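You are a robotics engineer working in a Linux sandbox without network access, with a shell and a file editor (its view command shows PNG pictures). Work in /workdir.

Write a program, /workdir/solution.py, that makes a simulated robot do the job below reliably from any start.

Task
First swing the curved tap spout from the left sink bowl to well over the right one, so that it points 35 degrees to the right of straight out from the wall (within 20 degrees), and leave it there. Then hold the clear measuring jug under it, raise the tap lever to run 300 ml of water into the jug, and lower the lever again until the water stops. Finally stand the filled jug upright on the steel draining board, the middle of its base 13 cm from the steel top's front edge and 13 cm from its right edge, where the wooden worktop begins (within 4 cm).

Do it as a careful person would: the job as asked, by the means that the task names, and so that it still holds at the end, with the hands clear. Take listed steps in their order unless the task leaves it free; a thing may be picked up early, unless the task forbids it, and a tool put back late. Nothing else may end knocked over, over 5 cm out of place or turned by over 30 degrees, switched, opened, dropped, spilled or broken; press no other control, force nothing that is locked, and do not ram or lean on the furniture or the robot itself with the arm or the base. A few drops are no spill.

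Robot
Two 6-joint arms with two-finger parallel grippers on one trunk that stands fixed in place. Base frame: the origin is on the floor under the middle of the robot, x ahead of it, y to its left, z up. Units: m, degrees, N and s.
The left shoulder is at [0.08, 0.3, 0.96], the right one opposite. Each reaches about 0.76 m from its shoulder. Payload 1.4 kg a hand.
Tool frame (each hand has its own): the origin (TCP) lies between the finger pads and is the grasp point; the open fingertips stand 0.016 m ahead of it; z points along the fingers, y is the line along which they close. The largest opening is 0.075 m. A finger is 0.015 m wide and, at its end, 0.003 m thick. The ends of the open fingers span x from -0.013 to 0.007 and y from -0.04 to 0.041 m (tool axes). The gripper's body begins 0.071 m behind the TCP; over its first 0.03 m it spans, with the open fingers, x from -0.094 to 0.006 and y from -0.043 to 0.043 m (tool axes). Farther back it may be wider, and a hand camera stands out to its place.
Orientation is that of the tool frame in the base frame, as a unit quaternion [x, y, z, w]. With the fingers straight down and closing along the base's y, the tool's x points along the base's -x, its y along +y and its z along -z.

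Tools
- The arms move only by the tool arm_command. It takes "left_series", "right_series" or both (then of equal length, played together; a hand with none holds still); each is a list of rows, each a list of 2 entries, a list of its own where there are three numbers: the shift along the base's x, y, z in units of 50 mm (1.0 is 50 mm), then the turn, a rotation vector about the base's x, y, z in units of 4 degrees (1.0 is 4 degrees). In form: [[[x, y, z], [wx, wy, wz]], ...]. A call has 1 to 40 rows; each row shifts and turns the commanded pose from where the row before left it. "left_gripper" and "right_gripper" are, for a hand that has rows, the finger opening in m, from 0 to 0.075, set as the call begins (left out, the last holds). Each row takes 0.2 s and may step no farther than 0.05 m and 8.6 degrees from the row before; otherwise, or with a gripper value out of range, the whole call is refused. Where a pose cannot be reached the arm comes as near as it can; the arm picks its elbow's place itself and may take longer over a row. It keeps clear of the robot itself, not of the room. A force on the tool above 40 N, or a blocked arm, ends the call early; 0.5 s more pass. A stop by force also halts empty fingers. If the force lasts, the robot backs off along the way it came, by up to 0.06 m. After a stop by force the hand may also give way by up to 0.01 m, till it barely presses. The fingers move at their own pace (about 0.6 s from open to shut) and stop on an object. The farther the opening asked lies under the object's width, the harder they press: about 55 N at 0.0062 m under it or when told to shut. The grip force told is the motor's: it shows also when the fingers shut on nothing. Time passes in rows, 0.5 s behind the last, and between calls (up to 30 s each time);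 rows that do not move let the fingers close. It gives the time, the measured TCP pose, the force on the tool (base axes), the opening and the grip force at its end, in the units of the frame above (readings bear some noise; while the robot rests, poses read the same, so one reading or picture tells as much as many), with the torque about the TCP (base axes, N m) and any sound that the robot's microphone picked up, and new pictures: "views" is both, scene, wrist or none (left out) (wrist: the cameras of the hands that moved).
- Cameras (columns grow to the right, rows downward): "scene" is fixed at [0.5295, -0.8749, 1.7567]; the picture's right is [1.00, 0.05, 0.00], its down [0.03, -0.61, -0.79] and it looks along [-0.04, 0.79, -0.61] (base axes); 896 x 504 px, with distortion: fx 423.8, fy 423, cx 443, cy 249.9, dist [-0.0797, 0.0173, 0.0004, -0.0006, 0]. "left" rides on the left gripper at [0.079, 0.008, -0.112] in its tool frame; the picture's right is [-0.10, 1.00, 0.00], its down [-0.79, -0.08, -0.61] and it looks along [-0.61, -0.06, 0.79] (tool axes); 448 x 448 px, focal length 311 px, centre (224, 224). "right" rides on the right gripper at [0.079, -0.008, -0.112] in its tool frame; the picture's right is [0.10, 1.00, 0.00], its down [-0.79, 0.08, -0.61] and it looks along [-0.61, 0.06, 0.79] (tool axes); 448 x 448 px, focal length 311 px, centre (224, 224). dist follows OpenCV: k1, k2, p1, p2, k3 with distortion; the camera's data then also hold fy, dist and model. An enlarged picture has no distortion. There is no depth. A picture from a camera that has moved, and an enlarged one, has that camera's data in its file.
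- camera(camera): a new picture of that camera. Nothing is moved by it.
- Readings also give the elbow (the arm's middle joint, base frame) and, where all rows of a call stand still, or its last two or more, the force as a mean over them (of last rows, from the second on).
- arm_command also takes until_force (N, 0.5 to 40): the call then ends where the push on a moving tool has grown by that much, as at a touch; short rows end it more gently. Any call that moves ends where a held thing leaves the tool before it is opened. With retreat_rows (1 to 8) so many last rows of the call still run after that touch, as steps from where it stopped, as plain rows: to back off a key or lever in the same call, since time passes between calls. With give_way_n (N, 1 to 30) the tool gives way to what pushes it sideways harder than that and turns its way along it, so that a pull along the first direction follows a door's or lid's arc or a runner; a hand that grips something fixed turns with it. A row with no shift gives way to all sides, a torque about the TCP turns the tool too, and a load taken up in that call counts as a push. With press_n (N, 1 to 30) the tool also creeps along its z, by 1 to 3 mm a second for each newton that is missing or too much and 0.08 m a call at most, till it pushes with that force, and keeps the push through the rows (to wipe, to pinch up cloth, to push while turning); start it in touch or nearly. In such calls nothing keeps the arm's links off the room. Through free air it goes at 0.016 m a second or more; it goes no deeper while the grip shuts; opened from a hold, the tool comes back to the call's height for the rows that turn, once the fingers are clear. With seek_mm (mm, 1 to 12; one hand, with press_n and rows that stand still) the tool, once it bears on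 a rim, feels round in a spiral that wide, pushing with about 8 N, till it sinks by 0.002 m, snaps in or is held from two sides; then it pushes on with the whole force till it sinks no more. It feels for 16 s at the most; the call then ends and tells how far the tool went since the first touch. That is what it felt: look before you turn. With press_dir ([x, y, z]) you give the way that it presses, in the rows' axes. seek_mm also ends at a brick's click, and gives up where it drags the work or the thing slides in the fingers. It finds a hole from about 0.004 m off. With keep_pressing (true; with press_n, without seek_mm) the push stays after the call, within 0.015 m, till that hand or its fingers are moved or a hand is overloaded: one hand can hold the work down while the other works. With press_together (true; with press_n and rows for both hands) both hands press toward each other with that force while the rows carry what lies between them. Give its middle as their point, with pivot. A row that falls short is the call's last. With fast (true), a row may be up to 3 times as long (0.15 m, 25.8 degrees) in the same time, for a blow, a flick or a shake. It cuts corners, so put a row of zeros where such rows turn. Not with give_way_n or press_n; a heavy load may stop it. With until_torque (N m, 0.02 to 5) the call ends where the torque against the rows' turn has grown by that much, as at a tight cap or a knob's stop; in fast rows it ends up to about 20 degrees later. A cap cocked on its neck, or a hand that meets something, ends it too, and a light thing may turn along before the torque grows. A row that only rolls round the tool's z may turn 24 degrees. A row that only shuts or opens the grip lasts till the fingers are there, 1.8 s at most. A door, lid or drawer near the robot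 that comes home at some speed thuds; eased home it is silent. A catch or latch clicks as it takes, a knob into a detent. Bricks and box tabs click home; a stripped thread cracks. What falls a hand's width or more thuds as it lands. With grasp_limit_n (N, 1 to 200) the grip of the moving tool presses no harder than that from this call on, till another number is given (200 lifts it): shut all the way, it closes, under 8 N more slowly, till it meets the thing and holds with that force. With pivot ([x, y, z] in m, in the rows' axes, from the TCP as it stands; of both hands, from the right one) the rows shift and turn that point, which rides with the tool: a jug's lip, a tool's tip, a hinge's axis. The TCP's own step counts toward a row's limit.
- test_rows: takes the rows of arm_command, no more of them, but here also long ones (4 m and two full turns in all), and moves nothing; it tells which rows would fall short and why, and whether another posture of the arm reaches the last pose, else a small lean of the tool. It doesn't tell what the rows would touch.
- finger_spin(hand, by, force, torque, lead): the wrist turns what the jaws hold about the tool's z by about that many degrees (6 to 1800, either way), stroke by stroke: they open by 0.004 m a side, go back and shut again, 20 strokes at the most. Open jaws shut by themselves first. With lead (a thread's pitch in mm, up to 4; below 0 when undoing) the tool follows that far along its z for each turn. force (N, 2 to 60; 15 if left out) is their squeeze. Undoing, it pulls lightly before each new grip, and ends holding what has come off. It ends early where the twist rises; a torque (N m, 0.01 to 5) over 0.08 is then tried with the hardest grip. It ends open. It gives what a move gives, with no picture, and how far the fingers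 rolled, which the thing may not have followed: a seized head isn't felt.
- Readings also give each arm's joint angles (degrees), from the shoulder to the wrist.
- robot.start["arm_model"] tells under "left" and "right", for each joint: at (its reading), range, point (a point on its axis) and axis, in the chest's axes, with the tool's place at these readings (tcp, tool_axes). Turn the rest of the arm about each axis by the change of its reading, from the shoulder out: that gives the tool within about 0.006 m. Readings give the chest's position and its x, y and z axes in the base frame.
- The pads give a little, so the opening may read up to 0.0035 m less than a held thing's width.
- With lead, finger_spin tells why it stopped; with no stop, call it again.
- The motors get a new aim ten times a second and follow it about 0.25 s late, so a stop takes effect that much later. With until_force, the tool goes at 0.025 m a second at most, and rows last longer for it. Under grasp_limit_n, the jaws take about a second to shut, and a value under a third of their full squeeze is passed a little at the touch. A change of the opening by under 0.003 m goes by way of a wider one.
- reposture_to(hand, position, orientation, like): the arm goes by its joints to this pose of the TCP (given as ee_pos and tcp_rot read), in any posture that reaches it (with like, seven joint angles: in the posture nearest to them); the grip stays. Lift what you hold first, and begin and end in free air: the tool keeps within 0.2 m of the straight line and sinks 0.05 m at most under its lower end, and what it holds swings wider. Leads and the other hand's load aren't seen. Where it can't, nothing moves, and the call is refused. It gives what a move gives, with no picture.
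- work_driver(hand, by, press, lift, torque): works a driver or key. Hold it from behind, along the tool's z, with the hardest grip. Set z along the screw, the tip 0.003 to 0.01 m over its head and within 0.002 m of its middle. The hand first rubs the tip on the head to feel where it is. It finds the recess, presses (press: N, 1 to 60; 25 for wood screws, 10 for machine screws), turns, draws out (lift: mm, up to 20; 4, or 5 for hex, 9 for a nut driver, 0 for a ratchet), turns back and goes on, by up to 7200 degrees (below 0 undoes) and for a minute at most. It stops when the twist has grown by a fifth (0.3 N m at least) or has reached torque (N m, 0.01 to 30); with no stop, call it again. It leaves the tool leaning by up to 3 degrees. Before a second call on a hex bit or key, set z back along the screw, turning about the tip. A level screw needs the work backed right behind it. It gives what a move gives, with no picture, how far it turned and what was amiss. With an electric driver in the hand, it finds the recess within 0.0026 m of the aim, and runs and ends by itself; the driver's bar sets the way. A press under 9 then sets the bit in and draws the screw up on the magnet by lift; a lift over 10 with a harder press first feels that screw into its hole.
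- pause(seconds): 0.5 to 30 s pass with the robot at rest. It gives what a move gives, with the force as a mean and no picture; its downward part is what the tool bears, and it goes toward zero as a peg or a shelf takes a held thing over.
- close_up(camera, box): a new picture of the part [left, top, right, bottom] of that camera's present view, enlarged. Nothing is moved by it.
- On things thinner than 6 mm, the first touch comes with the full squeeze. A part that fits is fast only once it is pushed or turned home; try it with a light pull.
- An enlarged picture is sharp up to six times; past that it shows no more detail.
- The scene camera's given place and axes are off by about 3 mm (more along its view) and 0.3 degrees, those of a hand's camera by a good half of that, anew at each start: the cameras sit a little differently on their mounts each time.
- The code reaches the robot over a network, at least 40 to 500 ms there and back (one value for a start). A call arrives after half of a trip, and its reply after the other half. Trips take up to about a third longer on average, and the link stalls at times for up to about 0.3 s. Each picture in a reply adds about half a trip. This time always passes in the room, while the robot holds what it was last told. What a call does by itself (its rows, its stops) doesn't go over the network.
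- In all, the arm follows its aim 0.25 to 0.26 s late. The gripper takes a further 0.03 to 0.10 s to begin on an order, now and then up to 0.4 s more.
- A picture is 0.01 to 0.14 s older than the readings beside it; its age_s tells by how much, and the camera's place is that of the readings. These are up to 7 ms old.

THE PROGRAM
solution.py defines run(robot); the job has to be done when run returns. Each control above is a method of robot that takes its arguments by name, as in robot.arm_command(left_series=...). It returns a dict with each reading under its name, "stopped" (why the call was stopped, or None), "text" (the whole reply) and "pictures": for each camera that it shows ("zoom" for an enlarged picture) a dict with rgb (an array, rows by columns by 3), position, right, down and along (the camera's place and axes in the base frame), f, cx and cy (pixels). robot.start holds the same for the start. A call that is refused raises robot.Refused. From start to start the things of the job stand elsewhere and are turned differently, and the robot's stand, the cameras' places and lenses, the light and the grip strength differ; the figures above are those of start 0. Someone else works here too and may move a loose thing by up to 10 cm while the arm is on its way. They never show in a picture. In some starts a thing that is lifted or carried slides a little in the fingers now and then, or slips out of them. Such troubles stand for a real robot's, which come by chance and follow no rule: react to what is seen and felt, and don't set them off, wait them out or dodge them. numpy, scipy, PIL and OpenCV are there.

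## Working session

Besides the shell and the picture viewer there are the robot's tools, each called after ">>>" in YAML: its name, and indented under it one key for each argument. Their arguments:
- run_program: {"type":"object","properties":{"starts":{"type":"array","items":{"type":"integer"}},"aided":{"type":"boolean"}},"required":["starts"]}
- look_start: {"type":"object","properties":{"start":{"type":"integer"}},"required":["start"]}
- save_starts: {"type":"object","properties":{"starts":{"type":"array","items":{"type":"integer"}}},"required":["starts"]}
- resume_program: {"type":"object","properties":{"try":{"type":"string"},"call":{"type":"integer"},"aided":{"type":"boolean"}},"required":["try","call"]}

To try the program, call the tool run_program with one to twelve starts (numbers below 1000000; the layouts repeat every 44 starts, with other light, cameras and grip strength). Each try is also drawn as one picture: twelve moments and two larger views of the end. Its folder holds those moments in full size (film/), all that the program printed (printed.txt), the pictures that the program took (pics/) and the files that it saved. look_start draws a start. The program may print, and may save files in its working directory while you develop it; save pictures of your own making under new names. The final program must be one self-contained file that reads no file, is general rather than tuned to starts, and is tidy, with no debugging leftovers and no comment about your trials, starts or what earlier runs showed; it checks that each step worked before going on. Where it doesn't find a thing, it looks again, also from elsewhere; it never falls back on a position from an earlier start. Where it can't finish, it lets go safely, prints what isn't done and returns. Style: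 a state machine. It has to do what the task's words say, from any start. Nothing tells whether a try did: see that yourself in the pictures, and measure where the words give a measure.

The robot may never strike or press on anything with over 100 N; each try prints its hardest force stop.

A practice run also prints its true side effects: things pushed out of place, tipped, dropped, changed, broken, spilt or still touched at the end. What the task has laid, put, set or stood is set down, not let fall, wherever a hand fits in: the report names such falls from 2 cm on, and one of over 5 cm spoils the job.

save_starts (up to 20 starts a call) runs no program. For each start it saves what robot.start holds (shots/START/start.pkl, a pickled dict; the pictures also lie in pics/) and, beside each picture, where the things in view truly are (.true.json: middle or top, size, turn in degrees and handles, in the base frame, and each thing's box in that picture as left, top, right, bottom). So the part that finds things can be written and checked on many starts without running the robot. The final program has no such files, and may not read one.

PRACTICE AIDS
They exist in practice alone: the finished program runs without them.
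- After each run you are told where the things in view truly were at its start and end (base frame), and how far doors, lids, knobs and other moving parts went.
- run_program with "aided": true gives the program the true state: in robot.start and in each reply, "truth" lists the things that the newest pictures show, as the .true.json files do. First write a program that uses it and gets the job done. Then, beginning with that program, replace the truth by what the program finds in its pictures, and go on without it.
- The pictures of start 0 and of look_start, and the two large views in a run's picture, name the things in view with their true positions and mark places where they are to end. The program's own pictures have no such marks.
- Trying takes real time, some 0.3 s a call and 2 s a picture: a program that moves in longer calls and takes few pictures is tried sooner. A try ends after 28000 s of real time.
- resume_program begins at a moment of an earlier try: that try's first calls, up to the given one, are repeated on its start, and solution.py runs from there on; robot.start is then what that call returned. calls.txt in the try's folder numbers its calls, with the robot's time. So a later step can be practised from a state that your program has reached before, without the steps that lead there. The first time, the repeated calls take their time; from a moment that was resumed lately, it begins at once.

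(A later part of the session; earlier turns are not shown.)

View /workdir/v/a.png

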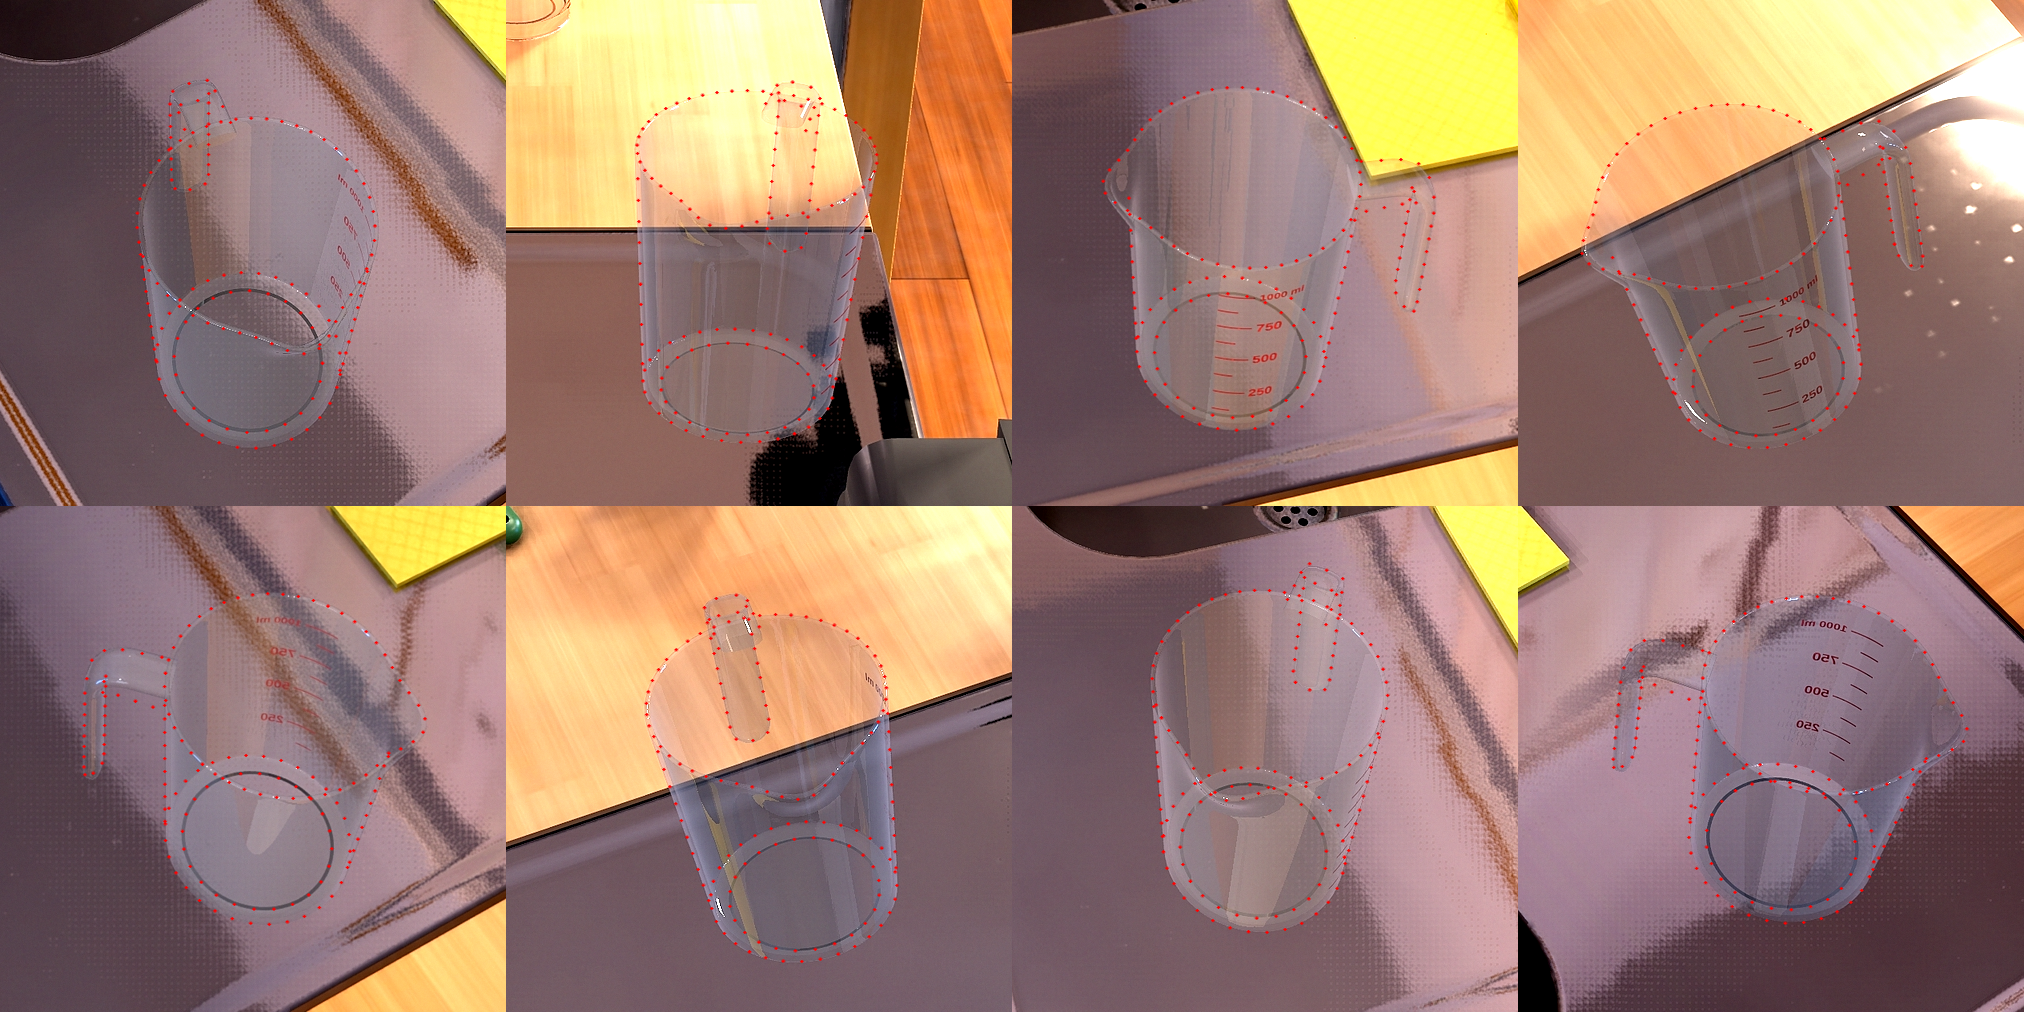

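```bash
cd /workdir; ls; cat dev/kin.py; cat dev/devlib.py
```

```text
dev
geo.py
mont.py
pics
runs
shots
solution.py
start0
t1.py
t2.py
t3.py
t4.py
t5.py
t6.py
t7.py
tab.py
v
import numpy as np
from scipy.spatial.transform import Rotation as Rot
UP=np.array([0,0,1.0])
def unit(v): v=np.asarray(v,float); return v/np.linalg.norm(v)
def heading(a): a=np.radians(a); return np.array([np.cos(a),np.sin(a),0.0])
def rot_z(a): return Rot.from_euler('z',a,degrees=True).as_matrix()
def wrap(a): return (a+180)%360-180
def hand_axes(az,dip,roll=0):
    z=heading(az)*np.cos(np.radians(dip))-UP*np.sin(np.radians(dip))
    y=heading(az+90)
    return np.c_[np.cross(y,z),y,z]@rot_z(roll)
BASE={'left':np.array([0.06,0.3,0.96]),'right':np.array([0.06,-0.3,0.96])}
L0,L1,L2,L3,LT,LX,BEND=0.02,0.264,0.2522,0.074,0.1664,0.0438,13.74
LO=np.array([-148,-88,2,-88,-88,-118.]);HI=np.array([148,118,175,88,88,118.])
def ik(hand,p,R):
    w=p-LT*R[:,2]-LX*R[:,0]-BASE[hand]
    az=np.degrees(np.arctan2(w[1],w[0])); e=heading(az); n=heading(az+90); z=R[:,2]
    a4=np.arctan2(z@e,z[2])%(2*np.pi)
    r=w@e-L3*np.sin(a4)-L0; h=w[2]-L3*np.cos(a4); d=np.hypot(r,h)
    if d>=L1+L2 or d<0.05: return None,d
    bend=np.arccos((d*d-L1*L1-L2*L2)/(2*L1*L2))
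    j2=np.degrees(np.arctan2(r,h)-np.arctan2(L2*np.sin(bend),L1+L2*np.cos(bend)))
    j3=np.degrees(bend)+BEND; j4=wrap(np.degrees(a4)-j2-j3)
    x0=np.cross(n,e*np.sin(a4)+UP*np.cos(a4))
    j6=np.degrees(np.arctan2(R[:,0]@np.cross(z,x0),R[:,0]@x0))
    return np.array([az,j2,j3,j4,np.degrees(np.arcsin(z@n)),j6]),d
def fk(hand,q):
    e=heading(q[0]);n=heading(q[0]+90)
    D=lambda a:e*np.sin(np.radians(a))+UP*np.cos(np.radians(a))
    s=BASE[hand]+L0*e; el=s+L1*D(q[1]); j4=el+L2*D(q[1]+q[2]-BEND); d3=D(q[1]+q[2]+q[3]); w=j4+L3*d3
    z=d3*np.cos(np.radians(q[4]))+n*np.sin(np.radians(q[4])); x0=np.cross(n,d3)
    R=np.c_[x0,np.cross(z,x0),z]@rot_z(q[5])
    return w+LT*z+LX*R[:,0],R,(s,el,j4,w)
def jac(hand,q):
    p,R,_=fk(hand,q); J=np.zeros((6,6))
    for i in range(6):
        d=np.zeros(6); d[i]=1e-3; p2,R2,_=fk(hand,q+d)
        J[:3,i]=(p2-p)/np.radians(1e-3); J[3:,i]=Rot.from_matrix(R2@R.T).as_rotvec()/np.radians(1e-3)
    return J
import sys,pickle,json,time
from kin import *
class Bot:
    def __init__(s,robot):
        s.r=robot; s.last=robot.start; s.logf=open('log.txt','w'); s.n=0
        s.cmd={h:s.pose(h) for h in BASE}; s.truth={}
        s.note(robot.start)
        s.scene=robot.start['pictures'].get('scene') if 'pictures' in robot.start else None
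    def log(s,*a): print(*a,file=s.logf,flush=True)
    def note(s,r):
        for t in r.get('truth',[]) or []: s.truth[t['name']]=t
        if 'left_ee_pos' in r: s.last=r
    def pose(s,h): return np.array(s.last[h+'_ee_pos']),Rot.from_quat(s.last[h+'_tcp_rot']).as_matrix()
    def call(s,name,**k):
        r=getattr(s.r,name)(**k); s.n+=1; s.note(r); return r
    def rows(s,p0,R0,poses):
        out=[]
        for p,R in poses:
            out.append([list(map(float,(p-p0)/0.05)),list(map(float,np.degrees(Rot.from_matrix(R@R0.T).as_rotvec())/4))]); p0,R0=p,R
        return out
    def line(s,p0,R0,p,R,step=0.03,turn=6):
        rv=Rot.from_matrix(R@R0.T).as_rotvec()
        n=int(max(1,np.ceil(np.linalg.norm(p-p0)/step),np.ceil(np.degrees(np.linalg.norm(rv))/turn)))
        return [(p0+(p-p0)*k/n,Rot.from_rotvec(rv*k/n).as_matrix()@R0) for k in range(1,n+1)]
    def play(s,h,poses,tag='',**k):
        for i in range(0,len(poses),40):
            ch=poses[i:i+40]
            kk=dict(k); 
            if 'grip' in kk: kk[h+'_gripper']=kk.pop('grip')
            r=s.call('arm_command',**{h+'_series':s.rows(*s.cmd[h],ch)},**kk)
            s.cmd[h]=ch[-1]
            p,R=s.pose(h)
            s.log(f"#{s.n} t={r['t']:.1f} {tag} {h} cmd={np.round(ch[-1][0],4)} err={np.round((p-ch[-1][0])*1000,1)} rot={np.round(np.degrees(Rot.from_matrix(R@ch[-1][1].T).as_rotvec()),1)} F={r[h+'_wrist_force']} T={r[h+'_wrist_torque']} gap={r[h+'_finger_gap']} gf={r[h+'_finger_force']} stop={r['stopped']}", {a:b for a,b in r.items() if not a.startswith(('left_','right_','chest')) and 'allow a turn' not in a and a not in('text','pictures','truth','t','stopped')} or '')
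            if r['stopped'] or any('out of reach' in a for a in r): s.log(r['text'][:400]); s.cmd[h]=s.pose(h); break
        return r
    def go(s,h,p,R,tag='',step=0.03,turn=6,**k):
        return s.play(h,s.line(*s.cmd[h],np.array(p,float),R,step,turn),tag,**k)
    def goj(s,h,p,R,tag='',**k):
        q0=ik(h,*s.cmd[h])[0]; q1=ik(h,np.array(p,float),R)[0]
        n=int(np.ceil(max(np.abs(q1-q0).max()/4,np.linalg.norm(p-s.cmd[h][0])/0.03,np.degrees(Rot.from_matrix(R@s.cmd[h][1].T).magnitude())/6)))+1
        return s.play(h,[fk(h,q0+(q1-q0)*i/n)[:2] for i in range(1,n+1)],tag,**k)
    def zoom(s,p,hh,cam='scene'):
        c=s.scene; d=np.array(p)-c['position']; z=d@c['along']; x=d@c['right']/z; y=d@c['down']/z
        r=x*x+y*y; k=1+c['dist'][0]*r+c['dist'][1]*r*r
        u,v,h=c['cx']+c['f']*x*k, c['cy']+c['fy']*y*k, hh*c['f']/z
        r=s.call('close_up',camera='scene',box=[max(0,int(u-h)),max(0,int(v-h)),min(896,int(u+h)),min(504,int(v+h))])
        s.log(f'#{s.n} zoom'); return r['pictures']['zoom']
```

```bash
cd /workdir; cat dev/vis.py; cat geo.py mont.py; cat solution.py
```

```text
import numpy as np, cv2
from scipy.ndimage import gaussian_filter1d, maximum_filter1d
from kin import *

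class View:
    """A picture with its camera; pixel centres lie at whole numbers."""
    def __init__(s,pic):
        s.rgb=pic['rgb']; s.pos=np.array(pic['position'],float)
        s.axes=Rot.from_matrix(np.c_[pic['right'],pic['down'],pic['along']]).as_matrix()
        s.f=np.array([pic['f'],pic.get('fy',pic['f'])]); s.c=np.array([pic['cx'],pic['cy']])-0.5
        s.dist=pic.get('dist'); s.size=np.array(s.rgb.shape[1::-1])
        s.tone=cv2.GaussianBlur(np.sqrt(s.rgb.astype(np.float32)+8),(0,0),0.6)
    def moved(s,shift,turn,about=None):
        import copy
        v=copy.copy(s); Q=Rot.from_rotvec(turn,degrees=True).as_matrix(); o=s.pos if about is None else about
        v.pos=o+Q@(s.pos-o)+shift; v.axes=Q@s.axes; return v
    def pixels(s,P):
        d=(P-s.pos)@s.axes; z=np.maximum(d[...,2],1e-3); x=d[...,0]/z; y=d[...,1]/z
        if s.dist is not None:
            k1,k2,p1,p2,k3=s.dist; r=np.minimum(x*x+y*y,2.0); k=1+r*(k1+r*(k2+r*k3))
            x,y=x*k+2*p1*x*y+p2*(r+2*x*x), y*k+p1*(r+2*y*y)+2*p2*x*y
        return np.stack([x,y],-1)*s.f+s.c
    def inside(s,uv,m=1):
        return np.all((uv>=m)&(uv<=s.size-1-m),-1)

SUB=5
def pieces(line,length):
    """Cuts a polyline into pieces of about that length, each given by SUB points."""
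    line=np.asarray(line,float); run=np.r_[0,np.cumsum(np.linalg.norm(np.diff(line,axis=0),axis=1))]
    n=max(1,int(round(run[-1]/length))); t=(np.arange(n*SUB)+0.5)/(n*SUB)*run[-1]
    return np.stack([np.interp(t,run,line[:,i]) for i in range(3)],-1).reshape(n,SUB,3)

def normals(uv):
    t=np.gradient(uv,axis=-2); t/=np.linalg.norm(t,axis=-1,keepdims=True)+1e-9
    return np.stack([-t[...,1],t[...,0]],-1)

def profiles(view,uv,reach,sigma=1.0,hidden=None):
    """Edge strength (0..1) across each piece, from -reach to reach pixels."""
    n=normals(uv); s=np.arange(-reach-4,reach+5)
    at=(uv[:,:,None,:]+s[:,None]*n[:,:,None,:]).astype(np.float32)
    N=len(uv); flat=at.reshape(N*SUB,len(s),2)
    val=cv2.remap(view.tone,flat,None,cv2.INTER_LINEAR,borderMode=cv2.BORDER_REPLICATE).reshape(N,SUB,len(s),3).mean(1)
    g1=gaussian_filter1d(val,sigma,axis=1,order=1); g2=gaussian_filter1d(val-val.mean(1,keepdims=True),sigma,axis=1,order=2,truncate=5)
    e=np.sqrt((g1*g1+1.5*(sigma*g2)**2).mean(-1))
    ok=view.inside(at[:,SUB//2])
    if hidden is not None:
        ok&=cv2.remap(hidden,np.ascontiguousarray(at[:,SUB//2]),None,cv2.INTER_NEAREST)==0
    floor=2.5*np.percentile(e[ok],30) if ok.any() else 1.0
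    e=e/(e+floor+1.0*gaussian_filter1d(e,4*sigma,axis=1))
    base=np.median(e[ok]) if ok.any() else 0
    return np.where(ok,e-base,0)[:,4:-4]

def fit(view,pixels,x0,spread,reach=(30,10,5),weight=None,sigma=1.0,hidden=None,tries=1500,prior=0.25,centre=None):
    """Finds the parameters at which the model's pieces, pixels(x), lie best on edges."""
    rng=np.random.default_rng(0); x=np.array(x0,float); spread=np.array(spread,float)
    centre=x.copy() if centre is None else np.array(centre,float)
    for k,r in enumerate(reach):
        uv=pixels(x); mid=SUB//2; n=normals(uv)[:,mid]
        J=np.stack([((pixels(x+d)-uv)[:,mid]*n).sum(-1)/0.01 for d in np.diag(spread*0.01)])
        E=profiles(view,uv,r,sigma,hidden); w=np.ones(len(uv)) if weight is None else weight
        seen=np.abs(E).max(1)>0; E,J,w=E[seen]*w[seen,None],J[:,seen],w[seen]
        if len(E)<4: return x,0.0
        H=J@J.T/len(E); cov=lambda px:np.linalg.cholesky(np.linalg.inv(np.eye(len(x))+H*len(x)/px**2))
        off=(x-centre)/spread; row=np.arange(len(E))*(2*r+2); best=np.zeros((1,len(x)))
        for px in np.geomspace(r*0.7,0.3,12 if k==0 else 8):
            blur=px/3
            T=E if blur<0.5 else gaussian_filter1d(maximum_filter1d(E,2*int(blur)+1,axis=1),blur/2+0.3,axis=1)
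            T=np.c_[T,T[:,-1:]].astype(np.float32); T[:,[0,-2,-1]]=np.median(T); T=T.ravel()
            cand=np.r_[best,best[rng.integers(len(best),size=tries)]+rng.standard_normal((tries,len(x)))@cov(px).T]
            s=np.clip(cand@J+r,0,2*r).astype(np.float32); i=s.astype(np.int32); s-=i; i+=row
            gain=(T[i]*(1-s)+T[i+1]*s).sum(1)
            order=np.argsort(prior*0.5*((cand+off)**2).sum(1)-gain)
            best=cand[order[:max(3,int(tries/25*min(1,px/3)))]]; top=gain[order[0]]/w.sum()
        x=x+best[0]*spread
    return x,float(top)

def orientation_field(view,blur):
    gx=cv2.Sobel(view.tone,cv2.CV_32F,1,0); gy=cv2.Sobel(view.tone,cv2.CV_32F,0,1)
    a=cv2.GaussianBlur((gx*gx-gy*gy).sum(-1),(0,0),1.0); b=cv2.GaussianBlur((2*gx*gy).sum(-1),(0,0),1.0); m=cv2.GaussianBlur((gx*gx+gy*gy).sum(-1),(0,0),1.0)
    norm=m+4*np.percentile(m,30)+0.5*cv2.GaussianBlur(m,(0,0),5)
    return cv2.GaussianBlur(np.dstack([a/norm,b/norm]),(0,0),blur)

def sweep(view,field,uv):
    """Mean agreement of each candidate's pieces, uv[candidate, piece, end], with the picture's edge directions."""
    t=uv[...,1,:]-uv[...,0,:]; t/=np.linalg.norm(t,axis=-1,keepdims=True)+1e-9
    got=cv2.remap(field,uv.mean(-2).astype(np.float32),None,cv2.INTER_LINEAR)
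    return (got[...,0]*(t[...,1]**2-t[...,0]**2)-got[...,1]*2*t[...,0]*t[...,1]).mean(-1)

def draw(view,uv,im=None,col=(0,0,255),gain=1):
    if im is None:
        im=np.ascontiguousarray(view.rgb[...,::-1])
        if gain!=1: im=np.clip((im.astype(float)-np.median(im))*gain+120,0,255).astype(np.uint8)
    for p in uv.reshape(-1,SUB,2)[:,SUB//2]:
        if np.all(np.abs(p)<5000): cv2.circle(im,(int(round(p[0]*16)),int(round(p[1]*16))),16,col,-1,cv2.LINE_AA,4)
    return im

def rounded(x0,x1,y0,y1,r,z):
    a=np.radians(np.linspace(0,90,8)); corners=[(x1-r,y1-r),(x0+r,y1-r),(x0+r,y0+r),(x1-r,y0+r)]
    P=np.concatenate([np.c_[cx+r*np.cos(a+k*np.pi/2),cy+r*np.sin(a+k*np.pi/2),0*a+z] for k,(cx,cy) in enumerate(corners)])
    return np.r_[P,P[:1]]
def split(line,n):
    line=np.asarray(line,float); return pieces(line,np.linalg.norm(np.diff(line,axis=0),axis=1).sum()/n)
COUNTER=np.concatenate([pieces(l,0.032) for l in (
    rounded(-0.357,0.028,-0.333,-0.018,0.08,0.898),rounded(-0.362,0.02,0.02,0.34,0.08,0.898),
    [[-0.47,-0.6805,0.9],[0.14,-0.6805,0.9]],[[-0.47,0.7,0.9],[0.14,0.7,0.9]],
    [[-0.4765,-1.0,0.9],[-0.4765,0.7,0.9]],[[0.157,-0.9,0.9],[0.157,0.7,0.9]])])
def patch(x0,x1,y0,y1):
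    return np.stack(np.meshgrid(np.linspace(x0,x1,5),np.linspace(y0,y1,5),[0.9]),-1).reshape(-1,3)
def find_sink(view):
    grid=np.stack(np.meshgrid(np.arange(0.6,1.0,0.01),np.arange(-0.6,0.7,0.01),[0.0]),-1).reshape(-1,3)
    score=sweep(view,orientation_field(view,1.5),view.pixels(COUNTER[::2,[0,-1]]+grid[:,None,None]))
    warm=np.clip((view.tone[...,0]-view.tone[...,2])/view.tone.mean(-1)*5,0,1)
    for sign,area in ((1,patch(-0.42,0.1,-0.76,-0.70)),(-1,patch(-0.42,0.1,-0.66,-0.52))):
        score+=0.3*sign*cv2.remap(warm,view.pixels(area+grid[:,None]).astype(np.float32),None,cv2.INTER_LINEAR).mean(-1)
    o=grid[np.argmax(score)]
    x,q=fit(view,lambda x:view.moved(x[2]*UP,x[3:]).pixels(COUNTER+o+[x[0],x[1],0]),np.zeros(6),[0.02]*2+[0.003]+[0.25]*3,reach=(10,4,3),prior=0.25)
    return o+[x[0],x[1],0],np.r_[0,0,x[2:]],q,score.max()
def outline(centre,u,w,eye,taper=0.0):
    """The two outlines, seen from eye, of a tube along centre whose cross-sections have the half axes u and w."""
    u,w=np.broadcast_to(u,centre.shape),np.broadcast_to(w,centre.shape); d=eye-centre
    t=np.cross(u,w); t=t/np.linalg.norm(t,axis=1,keepdims=True)
    a,b=(d*u).sum(1)/(u*u).sum(1),(d*w).sum(1)/(w*w).sum(1)
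    k=1+taper*(d*t).sum(1)/np.linalg.norm(u,axis=1)
    mid,half=np.arctan2(b,a),np.arccos(np.clip(k/np.hypot(a,b),-1,1))
    return [centre+np.cos(mid+s*half)[:,None]*u+np.sin(mid+s*half)[:,None]*w for s in(1,-1)]
def ring(r,z,a0=0,a1=360):
    a=np.radians(np.linspace(a0,a1,73)); return np.c_[r*np.cos(a),r*np.sin(a),0*a+z]

def bar_outline(centre,u,a,b,eye,rho=0.004):
    """Outlines of a bar with a rounded box for its cross-section: half sizes a along u and b along y."""
    y=np.array([0,1.0,0]); out=[]
    for line in outline(centre,rho*u,rho*y,eye):
        d=(line-centre)/rho
        out.append(line+(np.tanh(6*(d*u).sum(1))*(a-rho))[:,None]*u+(np.tanh(6*d[:,1])*(b-rho))[:,None]*y)
    return out
import numpy as np, cv2, pickle, json, glob, os
def project(cam,P):
    d=np.asarray(P,float)-cam['position']
    z=d@cam['along']; x=(d@cam['right'])/z; y=(d@cam['down'])/z
    if cam.get('dist') is not None:
        k1,k2,p1,p2,k3=cam['dist']; r=x*x+y*y; k=1+r*(k1+r*(k2+r*k3))
        x,y=x*k+2*p1*x*y+p2*(r+2*x*x), y*k+p1*(r+2*y*y)+2*p2*x*y
    return np.stack([cam['cx']+cam['f']*x, cam['cy']+cam.get('fy',cam['f'])*y],-1)
def ray(cam,uv):
    uv=np.asarray(uv,float)
    x=(uv[...,0]-cam['cx'])/cam['f']; y=(uv[...,1]-cam['cy'])/cam.get('fy',cam['f'])
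    if cam.get('dist') is not None:
        k1,k2,p1,p2,k3=cam['dist']; x0,y0=x,y
        for _ in range(10):
            r=x*x+y*y; k=1+r*(k1+r*(k2+r*k3))
    d=x[...,None]*cam['right']+y[...,None]*cam['down']+cam['along']
    return d/np.linalg.norm(d,axis=-1,keepdims=True)
def shot(i):
    s=pickle.load(open(f'/workdir/shots/{i}/start.pkl','rb'))
    T={x['name']:x for x in json.load(open(f'/workdir/shots/{i}/pics/000_scene.true.json'))['things']}
    return s,T
def loadpic(p):
    c=json.load(open(p[:-4]+'.json'))
    for k in('position','right','down','along','dist'):
        if k in c: c[k]=np.array(c[k],float)
    c['rgb']=cv2.imread(p)[...,::-1].copy()
    return c
def rectify(cam,xs,ys,z):
    X,Y=np.meshgrid(xs,ys,indexing='ij')
    P=np.stack([X,Y,np.full_like(X,z)],-1)
    uv=project(cam,P).astype(np.float32)-0.5
    im=cv2.remap(cam['rgb'],uv[...,0],uv[...,1],cv2.INTER_LINEAR)
    h,w=cam['rgb'].shape[:2]
    ok=(uv[...,0]>=0)&(uv[...,0]<w-1)&(uv[...,1]>=0)&(uv[...,1]<h-1)&((P-cam['position'])@cam['along']>0.05)
    return im,ok
import sys,cv2,numpy as np
def mont(files,out,cols=3,w=None,labels=None):
    ims=[cv2.imread(f) if isinstance(f,str) else f for f in files]
    if w: ims=[cv2.resize(i,(w,int(i.shape[0]*w/i.shape[1])),interpolation=cv2.INTER_AREA if w<i.shape[1] else cv2.INTER_CUBIC) for i in ims]
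    H=max(i.shape[0] for i in ims);W=max(i.shape[1] for i in ims)
    rows=(len(ims)+cols-1)//cols
    M=np.zeros((rows*H,cols*W,3),np.uint8)
    for k,i in enumerate(ims):
        r,c=divmod(k,cols);M[r*H:r*H+i.shape[0],c*W:c*W+i.shape[1]]=i
        l=labels[k] if labels else (files[k].split('/')[-1] if isinstance(files[k],str) else '')
        cv2.putText(M,str(l),(c*W+4,r*H+16),0,0.5,(0,0,0),3);cv2.putText(M,str(l),(c*W+4,r*H+16),0,0.5,(0,255,255),1)
    cv2.imwrite(out,M)
if __name__=='__main__':
    mont(sys.argv[4:],sys.argv[1],int(sys.argv[2]),int(sys.argv[3]) or None)
import sys; sys.path.insert(0,'/workdir/dev')
from devlib import *
def run(robot):
    b=Bot.__new__(Bot); b.r=robot; b.logf=open('log.txt','w'); b.n=0; b.truth={}
    b.last=robot.pause(seconds=0.5); b.cmd={h:b.pose(h) for h in BASE}
    b.scene=robot.camera(camera='scene')['pictures']['scene']
    P=np.array([0.79,0.128,0])
    def azof(h,p): d=p-BASE[h]; return np.degrees(np.arctan2(d[1],d[0]))
    lv=P+[0,0.059,1.012]; R=hand_axes(azof('left',lv),2)
    b.go('left',lv-0.03*R[:,2],R,'back')
    b.go('left',lv+0.005*R[:,2],R,'in',step=0.01,views='wrist')
    b.play('left',[b.cmd['left']],'grip',grip=0.0,views='wrist')
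    p0=b.cmd['left'][0]; piv=P+[0,0.059,0.96]
    def tr(): b.log([(k,v.get('now',v.get('tilt')),v['centre'],{a:v[a] for a in v if a not in('name','centre','now','yaw','tilt','foot_top_z','handles','size','axis','pivot','moves','shut_open','box')}) for k,v in b.truth.items() if 'tap' in k or 'jug' in k or 'water' in k])
    tr()
    def at(a):
        Q=Rot.from_rotvec([-np.radians(a),0,0]).as_matrix(); return piv+Q@(p0-piv),Q@R
    for a in (5,10,15,20):
        r=b.go('left',*at(a),'open',step=0.01,views='wrist'); tr()
        b.call('camera',camera='right')
    b.zoom([0.667,0.06,1.03],0.15)
    r=b.go('left',*at(-6),"shut",step=0.04,turn=8,views='wrist'); tr(); b.log(r['text'])
    b.call('camera',camera='right'); b.zoom([0.667,0.06,0.98],0.11)
    b.call('close_up',camera='right',box=[110,0,330,220])
    r=b.call('pause',seconds=2); b.log(r['text']); tr()
```

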